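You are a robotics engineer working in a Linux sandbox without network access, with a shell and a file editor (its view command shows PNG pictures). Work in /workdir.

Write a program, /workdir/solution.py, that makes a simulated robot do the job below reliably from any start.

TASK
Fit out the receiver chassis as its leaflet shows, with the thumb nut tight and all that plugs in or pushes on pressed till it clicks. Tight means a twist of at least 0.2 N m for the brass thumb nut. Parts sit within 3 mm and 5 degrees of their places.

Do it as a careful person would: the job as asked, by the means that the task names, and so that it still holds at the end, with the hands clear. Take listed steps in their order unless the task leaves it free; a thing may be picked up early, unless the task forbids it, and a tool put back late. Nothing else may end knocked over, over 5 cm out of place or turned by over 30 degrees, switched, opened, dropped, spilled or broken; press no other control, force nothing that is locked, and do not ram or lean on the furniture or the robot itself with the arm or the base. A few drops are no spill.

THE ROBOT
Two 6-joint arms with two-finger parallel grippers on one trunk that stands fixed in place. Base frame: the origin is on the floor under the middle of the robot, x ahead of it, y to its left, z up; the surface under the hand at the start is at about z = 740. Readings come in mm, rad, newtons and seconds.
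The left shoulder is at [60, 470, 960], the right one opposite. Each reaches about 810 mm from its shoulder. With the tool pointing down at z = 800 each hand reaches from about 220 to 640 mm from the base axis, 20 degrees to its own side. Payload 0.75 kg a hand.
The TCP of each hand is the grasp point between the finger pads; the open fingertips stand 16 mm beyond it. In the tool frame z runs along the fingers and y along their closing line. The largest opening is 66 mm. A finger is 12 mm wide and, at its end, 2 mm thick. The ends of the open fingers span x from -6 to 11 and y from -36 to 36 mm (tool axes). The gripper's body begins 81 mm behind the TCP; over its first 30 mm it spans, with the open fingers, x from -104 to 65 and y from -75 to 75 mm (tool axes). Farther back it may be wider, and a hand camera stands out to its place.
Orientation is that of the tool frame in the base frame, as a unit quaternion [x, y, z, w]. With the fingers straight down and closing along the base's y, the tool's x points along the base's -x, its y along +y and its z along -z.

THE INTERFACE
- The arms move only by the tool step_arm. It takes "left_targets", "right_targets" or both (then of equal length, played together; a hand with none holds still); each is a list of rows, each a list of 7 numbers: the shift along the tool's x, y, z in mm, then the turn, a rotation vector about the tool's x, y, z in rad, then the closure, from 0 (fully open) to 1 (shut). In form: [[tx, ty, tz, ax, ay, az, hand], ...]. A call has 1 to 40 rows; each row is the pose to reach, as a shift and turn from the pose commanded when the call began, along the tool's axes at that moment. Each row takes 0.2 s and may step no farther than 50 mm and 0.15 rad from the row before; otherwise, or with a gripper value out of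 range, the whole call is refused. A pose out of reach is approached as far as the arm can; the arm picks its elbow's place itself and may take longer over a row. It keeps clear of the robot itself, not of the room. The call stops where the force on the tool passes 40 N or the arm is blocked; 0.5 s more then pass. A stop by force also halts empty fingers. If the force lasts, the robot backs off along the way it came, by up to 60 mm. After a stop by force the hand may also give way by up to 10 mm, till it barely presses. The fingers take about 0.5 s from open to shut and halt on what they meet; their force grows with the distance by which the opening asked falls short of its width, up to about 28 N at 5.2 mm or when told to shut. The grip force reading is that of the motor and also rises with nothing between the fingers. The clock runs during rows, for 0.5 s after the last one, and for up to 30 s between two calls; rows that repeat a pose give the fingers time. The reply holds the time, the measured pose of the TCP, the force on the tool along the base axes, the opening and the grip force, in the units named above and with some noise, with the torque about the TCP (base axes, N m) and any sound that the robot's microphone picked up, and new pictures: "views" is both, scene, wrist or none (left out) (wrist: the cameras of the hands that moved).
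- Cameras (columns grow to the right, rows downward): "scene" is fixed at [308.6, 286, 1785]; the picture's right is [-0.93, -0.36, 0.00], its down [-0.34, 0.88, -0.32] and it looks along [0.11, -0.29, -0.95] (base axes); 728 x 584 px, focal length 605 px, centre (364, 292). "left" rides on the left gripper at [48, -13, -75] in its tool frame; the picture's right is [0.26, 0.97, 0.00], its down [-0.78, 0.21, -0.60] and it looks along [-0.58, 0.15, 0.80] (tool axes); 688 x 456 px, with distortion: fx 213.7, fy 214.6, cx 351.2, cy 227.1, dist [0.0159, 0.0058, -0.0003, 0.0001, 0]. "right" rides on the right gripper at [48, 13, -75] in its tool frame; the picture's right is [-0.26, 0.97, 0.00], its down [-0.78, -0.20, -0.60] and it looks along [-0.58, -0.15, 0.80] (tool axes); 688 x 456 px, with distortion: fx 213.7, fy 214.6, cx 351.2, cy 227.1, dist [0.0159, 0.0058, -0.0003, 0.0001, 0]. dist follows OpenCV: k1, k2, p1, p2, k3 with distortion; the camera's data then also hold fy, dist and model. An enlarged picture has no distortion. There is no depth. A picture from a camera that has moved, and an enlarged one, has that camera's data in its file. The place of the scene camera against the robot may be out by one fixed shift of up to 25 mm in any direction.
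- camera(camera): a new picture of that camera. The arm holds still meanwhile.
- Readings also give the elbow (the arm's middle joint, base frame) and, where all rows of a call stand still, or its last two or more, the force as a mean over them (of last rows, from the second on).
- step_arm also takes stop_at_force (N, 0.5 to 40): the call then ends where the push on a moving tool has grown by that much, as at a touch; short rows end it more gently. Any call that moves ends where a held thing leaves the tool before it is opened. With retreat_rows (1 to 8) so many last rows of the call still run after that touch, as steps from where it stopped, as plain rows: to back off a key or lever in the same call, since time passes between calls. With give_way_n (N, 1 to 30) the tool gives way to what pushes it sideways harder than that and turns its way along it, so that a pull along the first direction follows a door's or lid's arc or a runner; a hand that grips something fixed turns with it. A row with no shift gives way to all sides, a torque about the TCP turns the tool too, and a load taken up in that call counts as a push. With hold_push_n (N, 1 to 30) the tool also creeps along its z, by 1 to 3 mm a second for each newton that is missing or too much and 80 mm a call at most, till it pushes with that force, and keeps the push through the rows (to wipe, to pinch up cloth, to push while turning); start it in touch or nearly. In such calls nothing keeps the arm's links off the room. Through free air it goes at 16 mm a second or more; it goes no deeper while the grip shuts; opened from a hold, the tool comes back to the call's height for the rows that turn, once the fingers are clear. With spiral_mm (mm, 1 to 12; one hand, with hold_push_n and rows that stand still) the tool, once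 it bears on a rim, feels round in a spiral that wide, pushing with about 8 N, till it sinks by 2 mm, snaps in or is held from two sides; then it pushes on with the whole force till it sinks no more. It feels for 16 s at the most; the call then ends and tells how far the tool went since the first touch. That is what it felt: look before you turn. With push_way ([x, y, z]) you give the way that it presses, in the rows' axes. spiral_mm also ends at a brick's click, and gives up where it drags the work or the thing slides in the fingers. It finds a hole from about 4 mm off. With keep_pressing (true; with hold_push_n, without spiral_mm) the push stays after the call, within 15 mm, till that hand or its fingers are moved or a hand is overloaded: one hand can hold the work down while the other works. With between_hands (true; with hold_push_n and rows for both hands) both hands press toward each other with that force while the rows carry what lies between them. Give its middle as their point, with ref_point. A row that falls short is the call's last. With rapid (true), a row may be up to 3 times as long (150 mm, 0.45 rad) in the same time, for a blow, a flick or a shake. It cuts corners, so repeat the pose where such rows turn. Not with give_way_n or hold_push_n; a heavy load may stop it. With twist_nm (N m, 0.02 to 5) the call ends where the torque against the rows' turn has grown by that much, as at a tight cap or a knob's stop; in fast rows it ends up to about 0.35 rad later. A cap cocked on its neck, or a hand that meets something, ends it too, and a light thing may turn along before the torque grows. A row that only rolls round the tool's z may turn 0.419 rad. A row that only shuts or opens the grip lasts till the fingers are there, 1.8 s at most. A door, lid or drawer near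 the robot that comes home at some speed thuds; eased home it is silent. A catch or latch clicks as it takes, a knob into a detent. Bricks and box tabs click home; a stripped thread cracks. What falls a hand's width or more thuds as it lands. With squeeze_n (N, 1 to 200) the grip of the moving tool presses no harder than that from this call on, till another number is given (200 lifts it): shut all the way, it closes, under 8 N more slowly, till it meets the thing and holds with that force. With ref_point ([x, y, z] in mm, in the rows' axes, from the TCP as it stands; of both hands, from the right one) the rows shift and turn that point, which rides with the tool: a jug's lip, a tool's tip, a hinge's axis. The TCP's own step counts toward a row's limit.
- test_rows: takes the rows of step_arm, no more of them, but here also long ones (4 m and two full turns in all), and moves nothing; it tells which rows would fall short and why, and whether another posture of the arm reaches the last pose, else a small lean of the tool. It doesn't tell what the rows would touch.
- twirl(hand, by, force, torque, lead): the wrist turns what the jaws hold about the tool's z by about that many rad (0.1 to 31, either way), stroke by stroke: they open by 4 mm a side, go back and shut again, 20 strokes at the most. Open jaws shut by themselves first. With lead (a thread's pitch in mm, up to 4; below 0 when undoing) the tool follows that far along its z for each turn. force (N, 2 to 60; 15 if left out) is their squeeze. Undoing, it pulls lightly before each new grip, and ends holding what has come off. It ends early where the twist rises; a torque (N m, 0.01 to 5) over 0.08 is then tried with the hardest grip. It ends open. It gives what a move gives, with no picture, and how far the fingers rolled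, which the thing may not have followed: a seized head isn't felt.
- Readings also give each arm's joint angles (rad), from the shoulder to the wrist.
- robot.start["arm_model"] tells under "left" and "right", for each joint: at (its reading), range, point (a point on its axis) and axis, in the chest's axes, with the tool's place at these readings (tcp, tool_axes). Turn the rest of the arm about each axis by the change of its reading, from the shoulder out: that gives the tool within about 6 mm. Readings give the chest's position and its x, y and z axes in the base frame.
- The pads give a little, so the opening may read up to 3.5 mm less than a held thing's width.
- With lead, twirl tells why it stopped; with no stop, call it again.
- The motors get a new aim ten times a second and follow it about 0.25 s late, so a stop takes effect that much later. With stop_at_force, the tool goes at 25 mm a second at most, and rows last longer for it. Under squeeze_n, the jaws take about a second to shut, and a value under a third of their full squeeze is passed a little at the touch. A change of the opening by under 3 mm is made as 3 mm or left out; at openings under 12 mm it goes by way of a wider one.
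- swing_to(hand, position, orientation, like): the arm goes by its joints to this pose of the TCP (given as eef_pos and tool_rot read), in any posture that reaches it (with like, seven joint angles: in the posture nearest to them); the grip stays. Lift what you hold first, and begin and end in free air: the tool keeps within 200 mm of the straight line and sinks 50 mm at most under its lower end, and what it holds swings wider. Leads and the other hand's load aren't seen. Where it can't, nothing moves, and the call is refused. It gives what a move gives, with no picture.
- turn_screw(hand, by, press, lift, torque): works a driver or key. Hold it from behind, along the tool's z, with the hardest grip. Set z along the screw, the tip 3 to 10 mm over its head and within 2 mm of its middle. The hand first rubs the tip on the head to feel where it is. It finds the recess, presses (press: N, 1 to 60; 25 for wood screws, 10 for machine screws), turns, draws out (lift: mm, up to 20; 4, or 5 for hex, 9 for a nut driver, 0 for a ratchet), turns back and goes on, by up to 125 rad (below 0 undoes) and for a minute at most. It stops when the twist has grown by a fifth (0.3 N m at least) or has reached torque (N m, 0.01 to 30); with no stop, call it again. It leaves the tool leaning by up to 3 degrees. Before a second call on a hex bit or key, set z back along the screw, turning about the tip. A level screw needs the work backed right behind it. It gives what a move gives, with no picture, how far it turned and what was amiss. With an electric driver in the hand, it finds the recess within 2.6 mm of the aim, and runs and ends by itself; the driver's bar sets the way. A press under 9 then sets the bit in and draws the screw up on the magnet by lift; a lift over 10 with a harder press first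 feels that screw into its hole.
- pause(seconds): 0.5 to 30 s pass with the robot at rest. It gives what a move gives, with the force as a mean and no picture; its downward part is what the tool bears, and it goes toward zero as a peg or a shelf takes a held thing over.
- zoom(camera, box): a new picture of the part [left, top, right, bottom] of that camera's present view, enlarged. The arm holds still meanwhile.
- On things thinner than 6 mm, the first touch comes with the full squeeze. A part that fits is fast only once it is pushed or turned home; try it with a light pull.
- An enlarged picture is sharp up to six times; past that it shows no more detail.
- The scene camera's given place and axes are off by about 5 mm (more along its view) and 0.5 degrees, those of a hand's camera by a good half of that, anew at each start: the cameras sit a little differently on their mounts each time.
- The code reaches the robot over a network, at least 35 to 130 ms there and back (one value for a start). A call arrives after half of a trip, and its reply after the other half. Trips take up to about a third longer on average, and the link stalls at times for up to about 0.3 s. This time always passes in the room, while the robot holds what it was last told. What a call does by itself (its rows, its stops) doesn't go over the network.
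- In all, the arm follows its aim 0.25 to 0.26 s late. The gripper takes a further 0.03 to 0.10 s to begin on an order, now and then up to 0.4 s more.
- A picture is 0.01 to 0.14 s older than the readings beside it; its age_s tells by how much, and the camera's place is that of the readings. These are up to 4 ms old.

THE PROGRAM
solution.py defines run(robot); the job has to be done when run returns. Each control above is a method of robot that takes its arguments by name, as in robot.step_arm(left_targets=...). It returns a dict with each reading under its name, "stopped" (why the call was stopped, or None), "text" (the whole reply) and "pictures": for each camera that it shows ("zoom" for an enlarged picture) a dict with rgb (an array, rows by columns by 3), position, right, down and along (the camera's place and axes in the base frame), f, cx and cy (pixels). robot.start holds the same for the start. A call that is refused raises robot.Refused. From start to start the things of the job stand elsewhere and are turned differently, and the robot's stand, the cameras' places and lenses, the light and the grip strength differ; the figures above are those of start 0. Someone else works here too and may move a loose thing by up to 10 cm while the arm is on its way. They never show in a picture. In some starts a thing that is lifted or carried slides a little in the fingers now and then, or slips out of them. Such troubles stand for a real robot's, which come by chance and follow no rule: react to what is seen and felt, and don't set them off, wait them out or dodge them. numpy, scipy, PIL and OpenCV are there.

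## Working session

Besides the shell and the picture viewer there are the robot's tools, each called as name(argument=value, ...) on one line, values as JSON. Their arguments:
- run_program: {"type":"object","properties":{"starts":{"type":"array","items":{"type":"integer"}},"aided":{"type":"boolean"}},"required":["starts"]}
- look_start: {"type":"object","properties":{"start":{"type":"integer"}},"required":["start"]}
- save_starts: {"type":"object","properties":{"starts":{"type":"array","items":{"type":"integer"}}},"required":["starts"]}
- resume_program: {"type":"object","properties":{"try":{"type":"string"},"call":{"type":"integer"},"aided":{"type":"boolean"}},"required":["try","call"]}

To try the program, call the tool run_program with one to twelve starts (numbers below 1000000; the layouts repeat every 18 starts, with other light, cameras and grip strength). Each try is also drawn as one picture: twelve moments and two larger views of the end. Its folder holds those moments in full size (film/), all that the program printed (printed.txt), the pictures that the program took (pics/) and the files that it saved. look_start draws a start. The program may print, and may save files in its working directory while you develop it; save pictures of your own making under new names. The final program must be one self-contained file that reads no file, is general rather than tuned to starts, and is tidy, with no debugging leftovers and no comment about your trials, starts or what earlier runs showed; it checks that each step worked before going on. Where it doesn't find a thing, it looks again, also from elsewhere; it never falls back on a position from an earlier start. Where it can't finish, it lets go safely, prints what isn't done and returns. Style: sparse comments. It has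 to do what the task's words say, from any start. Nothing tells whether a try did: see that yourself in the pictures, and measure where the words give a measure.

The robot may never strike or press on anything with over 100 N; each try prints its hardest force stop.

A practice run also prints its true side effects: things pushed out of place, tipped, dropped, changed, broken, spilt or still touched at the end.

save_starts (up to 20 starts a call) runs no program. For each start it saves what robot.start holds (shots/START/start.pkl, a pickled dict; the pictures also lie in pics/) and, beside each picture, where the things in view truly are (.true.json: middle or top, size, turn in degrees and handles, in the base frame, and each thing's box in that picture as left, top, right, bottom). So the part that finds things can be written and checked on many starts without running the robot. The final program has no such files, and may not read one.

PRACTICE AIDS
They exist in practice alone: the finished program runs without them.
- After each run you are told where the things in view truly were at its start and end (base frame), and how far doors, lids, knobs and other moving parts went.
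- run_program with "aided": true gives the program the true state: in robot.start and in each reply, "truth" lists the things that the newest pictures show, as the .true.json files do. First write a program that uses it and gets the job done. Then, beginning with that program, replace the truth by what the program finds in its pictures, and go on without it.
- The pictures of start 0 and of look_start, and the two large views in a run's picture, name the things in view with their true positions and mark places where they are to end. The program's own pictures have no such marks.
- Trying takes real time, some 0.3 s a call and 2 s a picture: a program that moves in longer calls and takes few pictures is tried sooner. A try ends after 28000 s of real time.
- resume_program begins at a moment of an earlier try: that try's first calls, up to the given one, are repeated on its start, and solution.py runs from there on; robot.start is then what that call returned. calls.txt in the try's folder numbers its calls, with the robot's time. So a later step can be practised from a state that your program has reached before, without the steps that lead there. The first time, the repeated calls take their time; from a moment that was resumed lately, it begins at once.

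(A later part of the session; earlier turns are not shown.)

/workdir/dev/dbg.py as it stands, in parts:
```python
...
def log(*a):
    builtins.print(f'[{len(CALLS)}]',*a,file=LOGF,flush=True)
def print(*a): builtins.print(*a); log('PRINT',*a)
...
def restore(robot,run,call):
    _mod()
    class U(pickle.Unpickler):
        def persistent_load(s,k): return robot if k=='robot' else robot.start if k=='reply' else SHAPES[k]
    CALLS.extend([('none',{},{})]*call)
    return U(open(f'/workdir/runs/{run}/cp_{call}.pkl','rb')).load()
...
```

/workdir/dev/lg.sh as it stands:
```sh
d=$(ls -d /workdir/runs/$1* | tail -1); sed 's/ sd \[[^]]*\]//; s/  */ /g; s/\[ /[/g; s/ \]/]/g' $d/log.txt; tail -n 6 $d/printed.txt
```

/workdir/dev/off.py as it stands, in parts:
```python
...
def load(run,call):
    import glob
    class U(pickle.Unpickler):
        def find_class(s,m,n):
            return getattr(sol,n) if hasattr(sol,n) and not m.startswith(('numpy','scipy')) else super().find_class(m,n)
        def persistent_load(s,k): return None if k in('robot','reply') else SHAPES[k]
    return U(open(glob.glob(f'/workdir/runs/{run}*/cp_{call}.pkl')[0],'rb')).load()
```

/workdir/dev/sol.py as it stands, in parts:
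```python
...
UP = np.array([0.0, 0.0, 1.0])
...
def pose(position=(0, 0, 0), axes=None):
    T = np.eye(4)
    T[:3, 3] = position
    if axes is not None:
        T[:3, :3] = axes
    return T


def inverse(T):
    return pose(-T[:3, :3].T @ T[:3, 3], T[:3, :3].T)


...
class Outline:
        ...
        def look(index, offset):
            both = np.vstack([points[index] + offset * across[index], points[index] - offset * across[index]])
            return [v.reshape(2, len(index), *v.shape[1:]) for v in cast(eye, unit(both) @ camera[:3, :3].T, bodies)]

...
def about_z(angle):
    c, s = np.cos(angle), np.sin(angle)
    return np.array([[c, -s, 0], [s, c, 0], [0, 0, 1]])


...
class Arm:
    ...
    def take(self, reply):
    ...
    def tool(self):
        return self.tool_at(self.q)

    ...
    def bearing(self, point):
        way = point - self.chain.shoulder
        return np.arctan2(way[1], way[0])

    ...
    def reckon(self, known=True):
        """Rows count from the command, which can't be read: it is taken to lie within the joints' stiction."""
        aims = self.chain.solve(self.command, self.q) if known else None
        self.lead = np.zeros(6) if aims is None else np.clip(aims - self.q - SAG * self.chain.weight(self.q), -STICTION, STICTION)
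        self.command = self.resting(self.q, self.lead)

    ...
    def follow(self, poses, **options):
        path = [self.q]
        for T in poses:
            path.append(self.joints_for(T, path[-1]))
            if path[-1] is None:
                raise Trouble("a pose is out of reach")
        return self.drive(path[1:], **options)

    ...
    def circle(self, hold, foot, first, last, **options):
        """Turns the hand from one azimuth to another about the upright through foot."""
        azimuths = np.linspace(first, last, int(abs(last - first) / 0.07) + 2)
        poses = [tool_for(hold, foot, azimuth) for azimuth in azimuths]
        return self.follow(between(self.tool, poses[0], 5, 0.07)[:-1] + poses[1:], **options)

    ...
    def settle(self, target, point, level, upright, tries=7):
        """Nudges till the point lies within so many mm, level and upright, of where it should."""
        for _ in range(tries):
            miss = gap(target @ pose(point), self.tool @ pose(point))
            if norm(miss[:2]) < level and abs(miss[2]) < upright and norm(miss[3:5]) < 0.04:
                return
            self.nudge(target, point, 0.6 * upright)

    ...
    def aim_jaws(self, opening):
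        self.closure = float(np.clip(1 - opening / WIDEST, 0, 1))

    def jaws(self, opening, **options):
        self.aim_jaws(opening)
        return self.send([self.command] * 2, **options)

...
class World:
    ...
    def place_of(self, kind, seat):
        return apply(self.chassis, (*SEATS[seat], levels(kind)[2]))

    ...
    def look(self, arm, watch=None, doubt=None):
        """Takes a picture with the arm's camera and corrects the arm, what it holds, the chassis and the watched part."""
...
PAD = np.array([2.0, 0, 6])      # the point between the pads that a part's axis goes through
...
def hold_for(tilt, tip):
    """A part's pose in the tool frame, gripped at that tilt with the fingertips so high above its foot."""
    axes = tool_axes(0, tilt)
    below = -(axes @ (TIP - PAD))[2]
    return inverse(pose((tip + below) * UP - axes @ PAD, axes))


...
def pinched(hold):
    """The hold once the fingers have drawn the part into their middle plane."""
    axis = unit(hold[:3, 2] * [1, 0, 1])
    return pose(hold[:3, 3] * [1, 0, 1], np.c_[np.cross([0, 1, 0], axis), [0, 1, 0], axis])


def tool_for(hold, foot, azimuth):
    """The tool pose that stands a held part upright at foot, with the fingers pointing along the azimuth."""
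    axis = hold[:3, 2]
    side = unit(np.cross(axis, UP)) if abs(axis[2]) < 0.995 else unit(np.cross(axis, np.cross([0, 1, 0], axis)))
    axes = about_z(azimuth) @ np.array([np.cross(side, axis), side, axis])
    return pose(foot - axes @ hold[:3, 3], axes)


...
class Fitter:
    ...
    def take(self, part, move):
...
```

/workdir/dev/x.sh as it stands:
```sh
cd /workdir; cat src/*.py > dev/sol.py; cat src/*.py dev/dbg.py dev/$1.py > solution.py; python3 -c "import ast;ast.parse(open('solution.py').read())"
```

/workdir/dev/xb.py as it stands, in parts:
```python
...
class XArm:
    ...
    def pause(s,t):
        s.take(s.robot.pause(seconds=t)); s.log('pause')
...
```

```bash
cd /workdir; sed -n '1,3p;210,216p' runs/028_start0/calls.txt | cut -c1-160; cat > dev/r2.py <<'E'
def main(robot):
    J=restore(robot,'027_start0',72); W=J.world; arm=J.arms[0]
    arm.take(robot.start); arm.reckon(False); arm.aim_jaws(37.4)
    part=[p for p in W.parts if p.kind=='nut'][0]; part.seat='post'; part.place=pose(W.place_of('nut','post'))
    hold=hold_for(np.radians(35),-2); b=arm.bearing(part.foot); first=b+.87
    def read(tag,n=6):
        M=[arm.moment];F=[arm.force]
        for i in range(n-1): arm.take(robot.pause(seconds=.5)); M.append(arm.moment); F.append(arm.force)
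        M=np.array(M); log(tag,'az %.1f'%np.degrees(arm.azimuth-b),'Mz',(100*M[:,2]).round(),'M',(100*M.mean(0)).round(),'F',np.mean(F,0),'op',arm.opening,'stop',arm.reply['stopped'])
    def grip():
        arm.circle(hold,part.foot+UP,arm.azimuth,first,views='wrist')
        W.look(arm,part,np.array([.2,.2,1,.003,.003])); foot=np.r_[W.place_of('nut','post')[:2],part.foot[2]]
        arm.settle(tool_for(hold,foot,first),PAD,1.2,2); arm.jaws(0); read('grip')
        return pinched(inverse(arm.tool)@pose(foot)),foot
    for tw in (.1,.15,.2,.25,.3,.2,.15):
        g,foot=grip()
        az=np.linspace(first,first-.7,29); ok=arm.follow([tool_for(g,foot,a) for a in az[1:]],twist_nm=tw)
        log('TW',tw,ok,arm.reply['text'][:200].split('\n')[0]); read('after')
        arm.jaws(37.4)
E
sh dev/x.sh r2
```

```text
1 5.6 s step_arm
2 11.2 s step_arm
3 11.3 s camera
210 492.5 s step_arm
211 499.5 s step_arm
212 501.5 s step_arm
213 507.2 s step_arm
214 508.6 s step_arm
215 514.4 s step_arm
216 515.9 s step_arm
```

```bash
cd /workdir; wc -l runs/028_start0/calls.txt; sed -n '283,287p' runs/028_start0/calls.txt; python3 - <<'E'
import pickle
C,L=pickle.load(open('/workdir/runs/028_start0/log.pkl','rb'))
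print([(i+1,C[i][2].get('t')) for i in range(282,287)])
E
```

```text
913 runs/028_start0/calls.txt
283 629.2 s step_arm
284 630.6 s step_arm
285 631.7 s step_arm
286 637.5 s step_arm
287 638.8 s step_arm
[(283, 629.2), (284, 630.6), (285, 631.7), (286, 637.5), (287, 638.8)]
```

resume_program(try="028_start0", call=285)

```text
start 0: the program ran to its end; ended at 798 s after 112 calls; force stops 0; side effects: none; picture: runs/029_start0/film.png
truly, at the start (base frame, mm): ring transformer middle [380.0, 247.0, 754.0], turned -77.0 degrees; clamping plate middle [361.0, 328.0, 746.0], turned -119.0 degrees; brass thumb nut middle [405.0, 131.0, 747.0], turned -73.0 degrees; small black knob middle [395.0, -87.0, 749.0], turned -129.0 degrees; small black knob middle [368.0, -219.0, 749.0], turned -116.0 degrees; brown tuning knob middle [398.0, -280.0, 749.0], turned -107.0 degrees; cream voltage plug middle [450.0, 277.0, 758.0], turned -56.0 degrees; red coil middle [518.0, -191.0, 769.0], turned -52.0 degrees; yellow coil middle [577.0, -276.0, 769.0], turned -33.0 degrees; green coil middle [496.0, -270.0, 769.0], turned 38.0 degrees; copper coil can middle [577.0, -201.0, 775.0], turned 66.0 degrees; copper coil can middle [587.0, 350.0, 775.0], turned 85.0 degrees; big blue capacitor middle [577.0, 241.0, 778.0], turned 127.0 degrees; short clear tube middle [642.0, 248.0, 778.0], turned 168.0 degrees; short clear tube middle [644.0, -218.0, 778.0], turned -155.0 degrees; silver screening can middle [704.0, -206.0, 781.0], turned -94.0 degrees
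truly, at the end (base frame, mm): ring transformer middle [601.0, 136.0, 801.0], turned -24.0 degrees; clamping plate middle [601.0, 136.0, 821.0], turned -80.0 degrees; brass thumb nut middle [601.0, 136.0, 835.0], turned -77.0 degrees; small black knob middle [395.0, -87.0, 749.0], turned -129.0 degrees; small black knob middle [368.0, -219.0, 749.0], turned -116.0 degrees; brown tuning knob middle [398.0, -280.0, 749.0], turned -107.0 degrees; cream voltage plug middle [450.0, 277.0, 758.0], turned -56.0 degrees; red coil middle [518.0, -191.0, 769.0], turned -52.0 degrees; yellow coil middle [577.0, -276.0, 769.0], turned -33.0 degrees; green coil middle [496.0, -270.0, 769.0], turned 38.0 degrees; copper coil can middle [577.0, -201.0, 775.0], turned 66.0 degrees; copper coil can middle [587.0, 350.0, 775.0], turned 85.0 degrees; big blue capacitor middle [577.0, 241.0, 778.0], turned 127.0 degrees; short clear tube middle [642.0, 248.0, 778.0], turned 168.0 degrees; short clear tube middle [644.0, -218.0, 778.0], turned -155.0 degrees; silver screening can middle [704.0, -206.0, 781.0], turned -94.0 degrees
```

```bash
cd /workdir; sh dev/lg.sh 029 | cut -c1-220
```

```text
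[73] look l ov 0.73 ch 0.71/405 d 2.1 7 | nut 0.76/62 d [-0.1 -0. -0.2]
[75] settle 2 [-0.9 0.5 -0.]
[76] jaws F [1. 0.7 0.2] op 23.4 tcp [608.3 127. 842.9]
[81] grip az 50.6 Mz [-9. -6. -1. 0. -3. -4.] M [5. -7. -4.] F [1.5 0.3 0.2] op 23.4 stop None
[82] * stopped in row 7 (left hand): the torque grew by the amount asked; the commanded pose is now the measured one
[82] TW 0.1 False t: 649.8
[87] after az 41.9 Mz [-3. -9. -9. -1. -8. -8.] M [-0. 1. -6.] F [-0.1 0.2 0.2] op 23.4 stop None
[88] jaws F [-2. 1.7 0.5] op 37.4 tcp [607.8 128.3 842.6]
[89] look l ov 0.73 ch 0.72/352 d 0.4 2 | nut 0.83/50 d [-0. -0. -0.]
[90] settle 1 [0.6 0.7 1.2]
[91] jaws F [-3.3 3.2 1.9] op 23.1 tcp [610. 127.7 843.5]
[96] grip az 51.3 Mz [-8. -12. -7. -8. -6. -8.] M [10. 14. -8.] F [-3.5 3.5 1.8] op 23.1 stop None
[97] * stopped in row 4 (left hand): the torque grew by the amount asked; the commanded pose is now the measured one
[97] TW 0.15 False t: 667.2
[102] after az 46.8 Mz [-15. -7. -8. -8. -7. -7.] M [-6. -0. -9.] F [0.1 0.1 0.3] op 23.1 stop None
[103] jaws F [0. -0.6 -0.3] op 37.1 tcp [610.1 127.8 843.4]
[104] look l ov 0.73 ch 0.71/357 d 0.3 1 | nut 0.77/56 d [-0. -0.1 0.]
[106] settle 2 [0.3 0.2 -0.7]
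[107] jaws F [1.4 -1.4 3.4] op 23.4 tcp [609.4 127.1 841.4]
[112] grip az 50.9 Mz [2. 4. 4. 3. 6. 2.] M [11. 4. 3.] F [1.1 -1.5 2.4] op 23.4 stop None
[113] * stopped in row 21 (left hand): the torque grew by the amount asked; the commanded pose is now the measured one
[113] TW 0.2 False t: 692.4
[118] after az 23.8 Mz [4. 0. 1. 2. 7. 4.] M [1. -11. 3.] F [-0.7 1.3 -2.8] op 23.1 stop None
[119] jaws F [-0.8 0.7 -0.2] op 37.1 tcp [610.2 128.4 841.1]
[120] look l ov 0.73 ch 0.71/353 d 0.2 1 | nut 0.76/54 d [-0. -0.1 0.]
[124] settle 4 [-0.8 0.2 -1.]
[125] jaws F [0.3 -0.1 0.3] op 23.8 tcp [608.9 127. 841.8]
[130] grip az 51.4 Mz [0. 3. 5. 8. 6. 6.] M [12. -0. 5.] F [0.8 -0.2 0.1] op 23.8 stop None
[131] * stopped in row 20 (left hand): the torque grew by the amount asked; the commanded pose is now the measured one
[131] TW 0.25 False t: 717.7
[136] after az 23.9 Mz [1. -2. -1. -2. 5. 3.] M [-5. -5. 1.] F [-0.3 0.8 0.4] op 23.1 stop None
[137] jaws F [-1.2 0.3 0.2] op 37.1 tcp [611.9 127.8 841.5]
[138] look l ov 0.73 ch 0.71/352 d 0.3 1 | nut 0.76/56 d [-0. -0. 0.]
[140] settle 2 [0.2 1.1 -1.]
[141] jaws F [1.5 -0.4 3.] op 23.8 tcp [609.5 127.4 841.3]
[146] grip az 50.8 Mz [13. 14. 11. 11. 11. 13.] M [4. 12. 12.] F [0.2 -0.8 2.9] op 23.8 stop None
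[147] TW 0.3 True t: 743.3
[152] after az 10.3 Mz [9. 10. 8. 8. 11. 10.] M [-0. -0. 9.] F [10.2 -6.9 -4.8] op 22.0 stop None
[153] jaws F [-1.3 1.5 0.] op 37.1 tcp [612.1 127.9 838.9]
[154] look l ov 0.72 ch 0.68/381 d 0.8 1 | nut 0.62/59 d [-0.1 0.2 -0.1]
[156] settle 2 [0.8 -0.7 -0.1]
[157] jaws F [1.5 -1.9 4.6] op 23.4 tcp [610.4 127.7 841.9]
[162] grip az 50.7 Mz [2. 3. 10. 10. 11. 7.] M [10. 12. 7.] F [1.6 -0.9 3.9] op 23.4 stop None
[163] TW 0.2 True t: 771.2
[168] after az 9.9 Mz [2. 4. 6. 9. 8. 12.] M [-6. 0. 7.] F [11.1 -7.4 -4.6] op 22.4 stop None
[169] jaws F [-0.7 0. -0.3] op 37.4 tcp [612. 127.2 840.1]
[170] look l ov 0.74 ch 0.71/378 d 0.3 1 | nut 0.63/57 d [-0.1 0.1 0.]
[171] settle 1 [0.5 -0.5 1.6]
[172] jaws F [-7.2 5.6 2.6] op 23.8 tcp [609.8 127.4 843.6]
[177] grip az 50.4 Mz [-7. -11. -8. -12. -8. -10.] M [-3. 4. -9.] F [-6.3 5. 3.1] op 23.8 stop None
[178] * stopped in row 3 (left hand): the torque grew by the amount asked; the commanded pose is now the measured one
[178] TW 0.15 False t: 790.3
[183] after az 49.1 Mz [-19. -19. -15. -13. -16. -16.] M [-4. -8. -16.] F [-2.6 3.4 -2.4] op 23.8 stop None
[184] jaws F [0.2 -0.8 0.3] op 37.8 tcp [609.8 127.5 843.6]
[184] END t [797.6] cpu 2
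```

```bash
cd /workdir; cat > dev/r3.py <<'E'
def main(robot):
    J=restore(robot,'027_start0',72); W=J.world; arm=J.arms[0]
    arm.take(robot.start); arm.reckon(False); arm.aim_jaws(37.4)
    part=[p for p in W.parts if p.kind=='nut'][0]; part.seat='post'; part.place=pose(W.place_of('nut','post'))
    b=arm.bearing(part.foot)
    def stroke(tilt,tip,out,first,close=True,n=14):
        hold=hold_for(np.radians(tilt),tip)@pose((-out,0,0)); first=b+first
        arm.circle(hold,part.foot+UP,arm.azimuth,first+.1,views='wrist')
        W.look(arm,part,np.array([.2,.2,1,.003,.003])); foot=np.r_[W.place_of('nut','post')[:2],part.foot[2]]
        arm.circle(hold,foot,first+.1,first)
        arm.settle(tool_for(hold,foot,first),PAD,1.0,1.2)
        if close: arm.jaws(0)
        g=pinched(inverse(arm.tool)@pose(foot)); R=[]
        for k in range(n+1):
            if k: arm.circle(g,foot,first-.06*(k-1),first-.06*k,wait=1)
            M=[arm.moment];F=[arm.force]
            arm.take(robot.pause(seconds=.5)); M.append(arm.moment); F.append(arm.force)
            Rz=about_z(arm.azimuth); F=np.mean(F,0); M=np.mean(M,0)
            R.append([np.degrees(first-arm.azimuth),100*M[2],*(F@Rz),10*(arm.opening-20),*(10*(foot-(arm.tool@g)[:3,3])@Rz)])
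        log('STROKE',tilt,tip,out,close)
        for name,row in zip('az Mz Fr Ft Fz op dr dt dz'.split(),np.array(R).T): log('   ',name,'_'.join('%3d'%round(v) for v in row).replace(' ','_'))
        arm.jaws(37.4)
    stroke(35,-2,0,.75,False)
    stroke(35,-2,0,.75); stroke(35,-2,0,.75); stroke(35,-2,3,.75); stroke(35,-5,2,.75); stroke(35,2,0,.75); stroke(25,-2,0,.5,False); stroke(25,-2,0,.5)
E
sh dev/x.sh r3
```

```text
(no output)
```

resume_program(try="028_start0", call=285)

```text
start 0: the program ran to its end; ended at 944 s after 278 calls; force stops 0; side effects: none; picture: runs/030_start0/film.png
truly, at the start (base frame, mm): ring transformer middle [380.0, 247.0, 754.0], turned -77.0 degrees; clamping plate middle [361.0, 328.0, 746.0], turned -119.0 degrees; brass thumb nut middle [405.0, 131.0, 747.0], turned -73.0 degrees; small black knob middle [395.0, -87.0, 749.0], turned -129.0 degrees; small black knob middle [368.0, -219.0, 749.0], turned -116.0 degrees; brown tuning knob middle [398.0, -280.0, 749.0], turned -107.0 degrees; cream voltage plug middle [450.0, 277.0, 758.0], turned -56.0 degrees; red coil middle [518.0, -191.0, 769.0], turned -52.0 degrees; yellow coil middle [577.0, -276.0, 769.0], turned -33.0 degrees; green coil middle [496.0, -270.0, 769.0], turned 38.0 degrees; copper coil can middle [577.0, -201.0, 775.0], turned 66.0 degrees; copper coil can middle [587.0, 350.0, 775.0], turned 85.0 degrees; big blue capacitor middle [577.0, 241.0, 778.0], turned 127.0 degrees; short clear tube middle [642.0, 248.0, 778.0], turned 168.0 degrees; short clear tube middle [644.0, -218.0, 778.0], turned -155.0 degrees; silver screening can middle [704.0, -206.0, 781.0], turned -94.0 degrees
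truly, at the end (base frame, mm): ring transformer middle [591.0, 142.0, 801.0], turned -22.0 degrees; clamping plate middle [591.0, 142.0, 821.0], turned -79.0 degrees; brass thumb nut middle [591.0, 143.0, 835.0], turned -83.0 degrees; small black knob middle [395.0, -87.0, 749.0], turned -129.0 degrees; small black knob middle [368.0, -219.0, 749.0], turned -116.0 degrees; brown tuning knob middle [398.0, -280.0, 749.0], turned -107.0 degrees; red coil middle [518.0, -191.0, 769.0], turned -52.0 degrees; yellow coil middle [577.0, -276.0, 769.0], turned -33.0 degrees; green coil middle [496.0, -270.0, 769.0], turned 38.0 degrees; copper coil can middle [577.0, -201.0, 775.0], turned 66.0 degrees; copper coil can middle [587.0, 350.0, 775.0], turned 85.0 degrees; big blue capacitor middle [577.0, 241.0, 778.0], turned 127.0 degrees; short clear tube middle [642.0, 248.0, 778.0], turned 168.0 degrees; short clear tube middle [644.0, -218.0, 778.0], turned -155.0 degrees; silver screening can middle [704.0, -206.0, 781.0], turned -94.0 degrees; silver screening can middle [728.0, -302.0, 781.0], turned -96.0 degrees
```

```bash
cd /workdir; sh dev/lg.sh 030 | cut -c1-220 | grep -v settle | sed 's/_/ /g; s/^\[[0-9]*\]//'
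```

```text
 look l ov 0.74 ch 0.71/407 d 2.0 7 | nut 0.79/63 d [-0.1 0. -0.1]
 STROKE 35 -2 0 False
 az   0   3   7  10  14  17  21  24  28  31  34  38  42  45  48
 Mz   6  10   9   8   6   6   4   2   4   4   4   1   0   2   0
 Fr   5   6   6   6   6   7   6   6   6   8   7   1   5   0  -7
 Ft  -6  -7  -5  -6  -4  -5  -4  -3  -2  -2  -1  -1   0  -1  -1
 Fz  -2  -2  -1  -2  -1  -2  -1  -2  -1  -1  -2  -1  -1   0   1
 op 178 178 178 178 178 178 178 178 178 178 178 178 178 178 178
 dr   0  -4   8   3   8   2  10  14  17  -1  -1   3  -6   6 -14
 dt   4 -17 -16  -8 -10   5  -9  -8 -21 -13 -13  -6  -9  -8 -20
 dz  -1   4   9   0  -3  -9   3 -10  27 -10 -12  -6  -5  -2 -30
 jaws F [-5.4 2.3 0.6] op 37.8 tcp [612.1 129.5 845.5]
 look l ov 0.74 ch 0.69/388 d 0.2 2 | nut 0.84/58 d [-0.1 -0. -0.1]
 jaws F [6.3 -4.1 0.] op 23.8 tcp [609. 127.6 843.]
 STROKE 35 -2 0 True
 az   0   3   7  11  14  17  21  24  28  31  35  38  41  45  48
 Mz  -4   7  12  11  19  17  16  13  15   2   1  -1  15  17  13
 Fr   6   7   8  10   8   9  11   9   9  -1   9  -1  -5  -8  -2
 Ft  -6  -8  -8  -8  -6  -5  -6  -4  -5  -1  -3   0   0  -2  -1
 Fz   0   0   0   0   0   0   1   0   0   0  -3   0   0  -1   2
 op  38  38  38  38  38  38  38  38  38  34  31  31  31  31  31
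 dr   1   1   1   2   2   4   8  13  19  14   9  11   7   9   4
 dt  -2  -1  -1  -2  -1  -3  -3  -2  -1  -2  -2   1   1   1   1
 dz   0   0   0  -1   0   0   0   1  -2   0   0   1   1   1   1
 jaws F [-0.9 -0.1 0.3] op 37.1 tcp [608.9 129. 843.]
 look l ov 0.74 ch 0.72/380 d 0.3 1 | nut 0.80/59 d [-0.1 -0.1 0.]
 jaws F [8. -7.7 0.1] op 23.4 tcp [608.7 127.3 843.1]
 STROKE 35 -2 0 True
 az   0   3   7  10  14  17  21  24  28  31  35  38  42  45  48
 Mz  10   6   9  24  30  31  30  30  28  24  18  18  13   6   5
 Fr   7   7   5   6   4   8   8   8   8   7   9   8   0  -1  -7
 Ft  -8  -8  -6  -6  -4  -5  -5  -4  -3  -3  -3  -2  -1  -1  -2
 Fz   0  -1  -1   0   0   0   0   0   0   0   0   0  -1   0   0
 op  34  34  31  28  31  31  31  31  34  38  38  38  38  38  34
 dr   0   7  13   8   3   3   3   3   5   1  -3   0   4   7  11
 dt   1   0   0   0   1   0   0   0  -3  -2  -2  -2  -1   2   2
 dz   0   1   1   1   1   0   0   0  -1   1   0   0   0  -2  -3
 jaws F [-3.2 1.1 0.3] op 37.4 tcp [611.1 133. 843.9]
 look l ov 0.74 ch 0.72/377 d 0.2 1 | nut 0.80/60 d [-0. -0.1 0.1]
 jaws F [3.3 -2.4 0.2] op 23.8 tcp [611.5 128.2 841.9]
 STROKE 35 -2 3 True
 az   0   3   7  11  14  17  21  24  27  31  35  38  42  45  48
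 Mz   4  22  16   2   8   4  18  18  32  32  34  26  11  11  14
 Fr   3   5   6   5   8   7  10  11  14  15  16  17   4   0  -4
 Ft  -3  -7  -7  -4  -6  -5  -5  -6  -6  -6  -4  -3  -1  -2  -2
 Fz   0   0   0   0   0   0  -1  -1  -1   0   0   0   1   0  -1
 op  38  38  38  34  34  31  28  31  31  34  34  34  31  28  24
 dr   1  -7  -4  -5   2   3  -1   1  -6 -12  -8   6  17  12   6
 dt  -3  -2  -3  -3  -3  -3  -2  -2  -4  -4  -5  -5  -1   4   8
 dz  -1   0  -1  -2  -1  -2  -3  -2  -3  -4  -4  -3  -6  -6  -3
 jaws F [-1.8 0. -0.3] op 37.4 tcp [610.4 127. 842.3]
 look l ov 0.76 ch 0.76/400 d 0.3 1 CHASSIS [-1.8 1.7 26.5] | nut 0.84/54 d [-4.8 3.2 0.1]
 jaws F [6.5 -5.6 0.7] op 23.8 tcp [606.6 131.1 840.4]
 STROKE 35 -5 2 True
 az   1   3   7  11  14  17  20  24  27  31  35  38  42  45  48
 Mz  18  24  18   0   6  12  22  26  28  26  19  26   6   9   3
 Fr   5   6   7   5   8   7   7   8  12  12  10  14  13   5 -10
 Ft  -6  -7  -8  -5  -6  -5  -4  -4  -5  -4  -3  -3  -1  -1  -3
 Fz   0   0   0   0   0   0   0   0   0   0  -1   0   0  -2   0
 op  38  38  38  34  28  28  28  28  31  34  34  34  31  28  28
 dr   0   0   8   4  -3   0   4   7   6   2   7   6   9  24  18
 dt   1   0   0   3   4   3   2   0  -1  -1  -1   1   1   8  11
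 dz   0   0   1   1   2   2   3   2   1   3   6   7  11  11  12
 jaws F [-3.6 2.1 0.1] op 37.8 tcp [610. 135.4 841.9]
 look l ov 0.67 ch 0.61/317 d 1.2 4 | nut 0.32/56 d [-0. 0.1 -0.3]
 jaws F [4.2 -3.5 0.4] op 23.8 tcp [605.2 131.9 846.4]
 STROKE 35 2 0 True
 az   0   3   7  11  14  17  21  24  27  31  34  38  42  45  48
 Mz  11  20  16   2   3  12  13  26  29  26  29  26  12   8  13
 Fr   3   5   5   5   9  12   8  11  13  15  16  15  16   7   2
 Ft  -4  -6  -5  -5  -6  -8  -5  -5  -5  -5  -3  -4  -2  -1  -2
 Fz   0   0   0   0   0   0   0   0   0   0   0   0  -1   0   1
 op  38  38  38  34  31  28  28  31  31  34  34  34  31  28  24
 dr   0  -5  -9  -7 -10  -3   4   9   5   1  -3   2  -1   3   9
 dt -10  -7  -6  -3  -2  -1   0   1   1   2   3   4   9  14  18
 dz   0   1   2   3   1   1   1   1   0  -1  -1  -1  -2  -2   0
 jaws F [-3.5 1.4 0.5] op 37.4 tcp [605.9 137.4 845.8]
 look l ov 0.75 ch 0.72/421 d 0.9 3 CHASSIS [-3.6 1.8 27.5] | nut 0.69/59 d [-6.8 3.4 0.6]
 STROKE 25 -2 0 False
 az   0   3   7  10  14  17  21  24  27  31  34  38  41  44  48
 Mz   3   6   6   3   0   6   2   2   5   2   0   2   4   4   4
 Fr   7   8   8   6   4  -4   1   9  -6  -5  -8  -7  -7  -6  -4
 Ft  -6  -4  -4  -3  -3   1  -1   0   0  -1  -1  -2  -2  -2  -3
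 Fz  -2  -2  -1  -2  -2   0   2  -2   1   0   0   0   0   0   0
 op 174 174 174 174 174 174 174 174 174 174 174 174 174 174 174
 dr   0   4  11  14  16  -7   4  13   8 -15  -2   5   1  -1  -4
 dt  -2  -8  -8 -10 -10  -9 -14 -21 -18  -6  -6 -21  -8  -4  -5
 dz  -1  -7  -5   9  -5 -15   9 -11 -15 -19   8   2  10   5 -11
 jaws F [-5.4 2.7 0.2] op 37.4 tcp [599.8 135.2 844.3]
 look l ov 0.75 ch 0.73/426 d 0.3 1 | nut 0.78/56 d [-0.1 0. 0.]
 jaws F [2. -1.5 0.7] op 23.4 tcp [597.1 134.7 843.7]
 STROKE 25 -2 0 True
 az   0   4   7  10  14  17  21  24  28  31  35  38  41  45  48
 Mz -11   6  21  31  25  26  24  19  14  16   8   2   9  30  34
 Fr   2   9   9   7   9   8   8  -2  -6  -9  -8  -8  -3  -8  -9
 Ft  -2  -6  -4  -4  -3  -3  -2  -1  -1  -1  -2  -3  -2  -4  -5
 Fz   0   0   0   0   0   0  -1   0   1   0   0   0   0   0   0
 op  34  31  31  31  34  38  38  38  38  38  34  34  31  31  31
 dr   0   1   7   6  -1   3  10  11   6   1  -4  -2  -3   2  -4
 dt  -2  -2  -1   0   0   1  -1   0   0   1   0   3   4   5   5
 dz   0   1   0   0   0   0   1   2   1   0  -1  -1  -3  -3  -4
 jaws F [-5. 1.7 0.2] op 37.1 tcp [601.3 137.6 845.6]
 END t [943.8] cpu 3
```

```bash
cd /workdir; sed -n '169,560p' /tmp/l.txt | grep -v "look\|jaws\|DONE" | sed 's/ op [0-9.]*//; s/lean.*//' | cut -c1-110 | awk '{printf "%s ;", $0} /=====/{printf "\n"}' | sed 's/\[[0-9]*\] //g' | cut -c1-900
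```

```text
===== black knob volume left t30 +0 +0 c12 [402.3 -93.4 740.] [481.9 -0.7 790.] ;
settle 2 [0.2 -0.4 -2.7] ;settle 7 [-0.7 0. -1.4] ;settle 6 [0.1 -0.7 -0.7] ;lower (6.0) n 3 [0.2 -0. 5.1] [-1.8 3. 2.3] ;lower (2.3) n 1 [0.5 -0.1 1.4] [-1.4 1.9 1.9] ;bear 4 F [-1.3 1.9 9.5] foot [482.6 -1.2 790.7]  ;bear 7 F [-1.6 2.3 11.4] foot [482.6 -1. 790.6]  ;* heard: snap ;bear 10 F [-1.9 2.3 14.5] foot [482.6 -1.1 789.8]  ;bear 0 F [-1.1 1.2 3.] foot [482.7 -1.2 789.9]  ;===== black knob tone right t30 -40 +0 c13 [375.3 -225.4 740.] [483.5 -52.7 790.] ;
settle 1 [-0.7 -0.1 -1.4] ;settle 1 [-0.7 -0.3 -0.5] ;settle 7 [0.3 0.5 1.6] ;lower (6.0) n 5 [0.3 0.4 3.9] [-1. -1.1 2.] ;lower (2.3) n 1 [0.1 0.4 2.3] [-0.8 -0.4 1.9] ;bear 4 F [1.4 0.7 7.8] foot [483.6 -52.1 790.9]  ;bear 7 F [0.5 0. 10.4] foot [483.6 -52.1 790.8]  ;bear 10 F [0.5 -0.3 12.8] foot [483.6 -52.1 790.8]  ;bear 13 F [0.8 2. 13.6] foot [483.6 -52.1 790.8]  ;bear 16 F [1.5 3. 18.9] foot [483.6 -52.2 790.6]  ;bear 19 F [1.3 1.7 19.9] foot [483.5 -52.2 790.5]  ;bear 22 F [2.9 2.4 22.5] foot [483.5 -52.2 790.4]  ;bear 0 F [0.5 1. -0.1] foot [483.7 -52. 790.7]  ;TOPPRESS black knob ;settle 3 [0.1 -0.8 -2.6] ;lower (0.0) n 5 [1.2 0.9 1.4] [-6.1 -7.4 11.4] ;bear 4 F [-2.9 -5.5 15.2] tcp [488.2 -48.8 826.5] ;* heard: snap ;bear 7 F [-4.3 -6.9 19.1] tcp [488.1 -48.9 825.5] ;bear 0 F [-3.3 -3.5 6.4] tcp [488.1 -48.8 825.5] ;===== brown knob tuning right t10 +0 +0 c13 [406. -286.4 740
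settle 0 [-0.5 1.2 -1.6] ;settle 3 [0.2 0.7 0.7] ;settle 2 [0. 0.5 -1.8] ;lower (6.0) n 3 [-0.1 0.2 4.3] [0.5 0.3 2.3] ;lower (2.3) n 1 [0.2 0.2 2.1] [1.6 1. 0.] ;bear 4 F [3.7 2.4 9.7] foot [485.4 -106.1 790.8]  ;bear 7 F [0.5 0.8 11.5] foot [485.2 -106.5 790.9]  ;bear 10 F [2.4 1.6 13.9] foot [485.2 -106.5 790.7]  ;* heard: snap ;bear 13 F [2.4 2.2 17.5] foot [485.3 -106.1 789.8]  ;bear 0 F [-1.5 -3. -3.] foot [485.2 -106.1 789.8]  ;===== voltage plug volts left t35 -40 +30 c2 [457.2 269.5 740.] [609.8 71.2 788.] ;
settle 1 [0. -0.8 -3.2] ;settle 1 [-0.9 0.1 0.3] ;settle 1 [-0.4 0.1 -1.1] ;lower (7.0) n 4 [-0.7 -0.1 3.7] [-1.6 1.4 1.4] ;lower (2.3) n 1 [-0.5 -0.3 1.6] [-1.9 0.4 2.8] ;bear 4 F [-2.3 2.1 8.9] foot [609.4 70.8 789.2]  ;bear 7 F [2.4 -2.9 10.7] foot [609.4 70.8 789.1]  ;bear 10 F [-2. 1.9 13.8] foot [609. 71.1 789.1]  ;* heard: snap ;bear 13 F [0.4 -0.7 15.3] foot [609.3 71. 788.2]  ;bear 0 F [-3.8 5.7 -3.5] foot [609.2 71.2 788.4]  ;===== green coil short right t35 -40 +0 c1 [503.2 -276.6 740.] [482.2 57.3 788.] ;
settle 0 [1.1 -0.4 -0.9] ;settle 2 [0.6 0.6 -0.8] ;settle 2 [0.3 -0.1 -1.9] ;lower (7.0) n 3 [-0.1 0.3 7.5] [0.1 0.6 0.6] ;lower (2.3) n 1 [-1. -0.7 2.4] [-1.9 -3.5 1.] ;bear 4 F [2.9 3.7 9.1] foot [481.2 56.6 788.9]  ;bear 7 F [5. 6.7 11.3] foot [481.2 56.6 788.9]  ;bear 10 F [4.7 5.5 13.3] foot [481.1 56.5 788.8]  ;* heard: snap ;bear 13 F [5.5 5.4 13.2] foot [481. 56.4 787.6]  ;bear 0 F [3. 3.9 0.3] foot [481.2 56.8 787.4]  ;===== yellow coil medium right t45 -30 +20 c7 [583.9 -282.4 740.] [480.7 105.3 788.] ;
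settle 0 [-1. 0.3 -1.2] ;settle 1 [0.1 0.5 -0.5] ;settle 5 [-0.5 -0.9 -1.2] ;lower (7.0) n 5 [0.4 -0. 2.2] [-1.3 1.2 0.9] ;lower (2.3) n 0 [0.4 -0. 2.2] [-1.3 1.2 0.9] ;bear 4 F [-5.5 -5.4 8.4] foot [481.5 105.5 789.]  ;bear 7 F [3.6 2.8 13.3] foot [481.7 106.2 788.9]  ;bear 10 F [0.2 0.7 14.2] foot [481.6 105.7 788.9]  ;* heard: snap ;bear 13 F [-0.1 1. 15.1] foot [480.6 105.5 787.8]  ;bear 0 F [0.9 1.1 0.8] foot [480.9 105.7 787.7]  ;===== red coil None right t25 +0 +0 c0 [525.2 -198.1 740.] [360. 40. 740.] ;
settle 0 [0.4 -0.9 0.7] ;settle 1 [-0.6 0. -0.4] ;lower (-1.5) n 4 [1. 2.8 0.2] [-3.3 -5.9 12.5] ;===== red coil long left t20 +0 +0 c1 [361.4 42.5 740.] [479.3 153.3 788.] ;
settle 2 [-1. 1.3 -2.3] ;settle 0 [-0.7 0.7 -0.3] ;settle 0 [0.2 -0.2 -0.1] ;lower (7.0) n 3 [-0.3 -0.1 7.1] [0.4 -0.5 1.2] ;lower (2.3) n 2 [-0.4 -0.1 1.1] [0.8 -0.2 2.1] ;bear 4 F [1.8 0.4 6.4] foot [479. 153.3 788.6]  ;bear 7 F [1.5 -2.3 11.6] foot [479.2 153.2 788.3]  ;bear 10 F [2.3 -1.5 14.7] foot [479.2 153.3 788.2]  ;bear 13 F [-0.2 -0.7 14.5] foot [479.2 153.4 788.2]  ;bear 16 F [0.5 0. 18.8] foot [479.2 153.5 788.1]  ;bear 19 F [2.4 -1.7 20.2] foot [479.2 153.5 788.1]  ;bear 22 F [2.9 -1.9 22.] foot [478.9 153.6 787.9]  ;* heard: snap ;bear 0 F [2.1 -2.2 -1.1] foot [479. 153.5 787.5]  ;===== capacitor 32uF left t60 -20 +20 c4 [584.9 233.3 740.] [613.3 -44.8 788.] ;
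settle 0 [0.3 1.6 0.4] ;settle 1 [0.1 -0.4 -0.5] ;settle 4 [0.2 -0.3 1.4] ;lower (7.0) n 6 [-1.4 1.3 5.6] [-3.3 5.1 2.2] ;lower (2.3) n 1 [-0.5 0.4 1.7] [-4.1 3.9 4.3] ;bear 4 F [-1.3 1.1 8.6] foot [613.2 -44.6 788.9]  ;bear 7 F [1.4 -0.9 8.7] foot [613.3 -44.2 789.]  ;bear 10 F [-0.7 1.3 13.2] foot [613.1 -44.3 788.7]  ;bear 13 F [-0.2 0. 16.4] foot [612.5 -43.8 788.3]  ;bear 16 F [-2.4 2. 18.8] foot [612.6 -43.8 787.9]  ;* heard: snap ;bear 19 F [8.3 -7.5 17.7] foot [613. -44.2 786.9]  ;bear 0 F [1.2 -0.8 -3.1] foot [613. -44.4 787.]  ;===== copper can IF2 right t30 +0 +0 c0 [584.3 -207.9 740.] [549.6 -56.7 788.] ;
settle 0 [1.9 -0.3 1.1] ;settle 1 [0.2 0.5 -0.7] ;settle 3 [-0. 0.1 -1.] ;lower (7.0) n 3 [-0.4 -0.7 6.5] [-2.5 -2.3 0.] ;lower (2.3) n 1 [-0.6 -0.8 2.3] [-2.4 -2.7 1.6] ;bear 4 F [2.6 2.4 10.2] foot [549.9 -56.8 789.2]  ;bear 7 F [0. 0.1 11.4] foot [549.5 -57. 789.2]  ;bear 10 F [-2. -1.4 13.2] foot [549. -57.2 788.9]  ;bear 13 F [2.2 2.2 16.1] foot [549.1 -57.3 788.8]  ;* heard: snap ;bear 16 F [0.8 1. 18.2] foot [549.6 -57.3 788.]  ;bear 0 F [-1.5 -2.2 -1.4] foot [549.6 -56.8 787.9]  ;===== copper can IF1 left t25 +0 +0 c0 [594.3 342.7 740.] [546.5 47.2 788.] ;
settle 0 [-1.3 -0.9 1.4] ;settle 5 [1. -0.1 0.8] ;settle 0 [-0.4 -0.8 0.] ;lower (7.0) n 3 [0.4 -0.4 5.4] [1. -0.2 1.7] ;lower (2.3) n 1 [0.3 -0.3 1.9] [1. -0.8 1.7] ;bear 4 F [-3.3 2.9 9.] foot [546.5 47.5 789.1]  ;bear 7 F [0.2 -0.4 10.8] foot [546.5 47.2 789.]  ;bear 10 F [-3. 1. 13.2] foot [546.7 47.4 788.9]  ;bear 13 F [-3.3 2.1 16.9] foot [546.7 47.3 788.8]  ;bear 16 F [-3.3 1.4 19.1] foot [546.9 47.4 788.8]  ;* heard: snap ;bear 19 F [0. -2. 23.5] foot [546.5 47.3 787.7]  ;bear 0 F [-6.1 4.2 -0.4] foot [546.3 47.5 787.9]  ;===== short tube EF1 left t30 +0 +0 c0 [650.1 240.6 740.] [548.1 -4.7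 788.] ;
settle 1 [-0.3 0.6 -0.4] ;settle 3 [-0.2 0.2 -1.4] ;settle 0 [-0.8 0.8 -0.1] ;lower (7.0) n 1 [-1.4 1.2 6.] [-1.6 3. 0.5] ;lower (2.3) n 1 [0.3 -0.1 1.2] [-2.5 3.3 3.] ;bear 4 F [0.3 0. 10.6] foot [549.2 -5.9 788.9]  ;bear 7 F [-4.4 2.9 12.] foot [548.8 -5.4 788.9]  ;bear 10 F [2. -1.8 16.] foot [549. -5.6 788.7]  ;* heard: snap ;bear 13 F [-3.3 2.9 17.4] foot [548.2 -4.4 787.8]  ;bear 0 F [-5.5 5. -0.6] foot [548.1 -4.3 788.]  ;===== short tube EF2 right t30 +0 +0 c0 [651.8 -225.4 740.] [551.2 -108.7 788.] ;
settle 0 [1.8 -0.5 2.4] ;settle 3 [1.1 0.4 0.7] ;settle 4 [0.2 -0.4 0.3] ;lower (7.0) n 3 [-0.2 -0.3 7.2] [-2.1 -0.6 0.6] ;lower (2.3) n 2 [-0. -0. 1.4] [-3.5 -2.6 2.4] ;bear 4 F [1.7 0.6 9.2] foot [551.6 -108.3 789.2]  ;bear 7 F [0. -1. 12.3] foot [551.5 -108.1 789.1]  ;bear 10 F [3.4 2.6 15.] foot [551.7 -108.4 789.]  ;* heard: snap ;bear 13 F [3.2 4.1 16.9] foot [551.2 -108.7 788.3]  ;bear 0 F [2.3 2.4 3.1] foot [551.1 -108.4 788.3]  ;===== screen EF1 right t40 +0 +20 c1 [711.5 -213.6 740.] [548.1 -4.7 786.5] ;
settle 0 [0.3 -0.8 2.9] ;settle 4 [0. 0.1 -1.4] ;settle 7 [0.7 1.2 2.2] ;lower (73.5) n 5 [-1.7 -2.2 66.1] [-4.9 -4.9 -0.1] ;lower (2.3) n 8 [-0.4 -0.6 1.2] [-5.7 -4.8 2.7] ;bear 4 F [1.9 0.3 10.] foot [548. -4.8 787.2]  ;bear 7 F [-2.4 -2.3 11.5] foot [548.6 -5.2 786.8]  ;bear 10 F [-2.4 -3.7 15.4] foot [548.8 -5.7 786.3]  ;bear 13 F [1.6 -0.2 16.9] foot [548.5 -6.6 784.2]  ;* heard: snap ;bear 16 F [-0.2 0.1 18.5] foot [547.1 -7.5 779.2]  ;bear 0 F [-2.4 -2.2 0.8] foot [547.1 -7.4 779.2]  ;===== screen EF2 right t35 +0 +10 c1 [735.2 -309. 740.] [551.2 -108.7 786.5] ;
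settle 1 [-0. -0.1 0.4] ;settle 3 [-0.3 -0.8 0.1] ;settle 4 [-0.3 -0.3 -0.3] ;lower (73.5) n 3 [-0.9 -0.2 73.4] [-0.1 -2.1 0.9] ;lower (2.3) n 15 [-0.5 -0.9 2.4] [-1.1 -0.1 2.6] ;bear 4 F [2.6 2.2 9.1] foot [550.9 -110.2 787.2]  ;bear 7 F [-1.5 0.3 12.] foot [550.6 -110.2 787.1]  ;bear 10 F [3. 1. 15.] foot [550.5 -109.9 786.9]  ;* heard: snap ;bear 13 F [1.3 1.5 17.7] foot [549.4 -110.6 785.9]  ;bear 0 F [1.5 -0.1 1.] foot [549.5 -110.6 785.9]  ;===== tall tube EL3 left t45 -10 +0 c1 [715.7 230.6 740.] [611.5 13.2 788.] ;
settle 2 [-0.6 -0.5 -4.3] ;settle 2 [-0.1 -0.8 -0.4] ;settle 0 [-0.9 -0.2 0.2] ;lower (7.0) n 3 [0.2 -0.2 6.4] [0.5 -0.9 1.3] ;lower (2.3) n 1 [-0.2 -0.1 1.8] [1.9 -1.9 1.4] ;bear 4 F [-2.1 1.7 6.8] foot [611. 13.4 788.9]  ;bear 7 F [-0.6 0.9 11.2] foot [611.3 13.7 788.8]  ;bear 10 F [-3.9 2.9 13.2] foot [611.3 13.4 788.7]  ;bear 13 F [-1.9 0.5 16.1] foot [612.1 12.9 788.7]  ;* heard: snap ;bear 16 F [-0.7 -0.2 16.9] foot [611.4 13.5 788.]  ;bear 0 F [-4.2 3.5 -0.1] foot [611.3 13.7 788.2]  ;===== yellow tube AZ1 right t50 +0 -20 c3 [715.1 -136.4 740.] [615. -102.8 788.] ;
settle 1 [-0.3 1.4 -1.8] ;settle 1 [0.5 0.2 0.] ;settle 1 [-0.4 0.5 0.3] ;lower (7.0) n 3 [-1.2 -0.8 3.4] [-2. -2.4 1.3] ;lower (2.3) n 1 [-0.6 -0.3 0.3] [-2.4 -2. 2.5] ;bear 4 F [1.9 2. 8.8] foot [615.4 -103.2 788.2]  ;bear 7 F [0.6 -0.4 12.5] foot [615.3 -103.1 788.2]  ;bear 10 F [-1.5 -1.7 13.5] foot [615.3 -103.3 788.]  ;bear 13 F [1.6 1.9 18.] foot [615.6 -103.1 788.]  ;* heard: snap ;bear 16 F [-1. -1.6 19.4] foot [615.3 -103.4 787.1]  ;bear 0 F [-0.3 1.8 1.4] foot [615.8 -103.1 787.1]  ;===== red tube ECH3 left t30 +0 +0 c0 [679.3 305.7 740.] [544.9 99.2 788.] ;
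settle 0 [0.5 -1.1 -0.1] ;settle 6 [0.3 0. 1.] ;settle 1 [-0.1 -0.2 -1.1] ;lower (7.0) n 3 [-0.5 0.3 5.3] [0.1 0.2 1.2] ;lower (2.3) n 1 [-0.1 0. 2.2] [0.2 -0.6 1.5] ;bear 4 F [0.6 -0.4 8.8] foot [545.4 98.6 789.]  ;bear 7 F [-1. 1.1 11.3] foot [544.3 99.5 789.1]  ;bear 10 F [-0.7 0.7 14.2] foot [544.6 99.3 789.]  ;bear 13 F [2.3 -1. 16.] foot [544.4 99.1 788.9]  ;* heard: snap ;bear 16 F [3.6 -2.7 18.7] foot [544.5 99.1 787.9]  ;bear 0 F [0.9 -1.1 1.8] foot [544.6 98.8 788.]  ;END t [1796.3] cpu 65 ;
```

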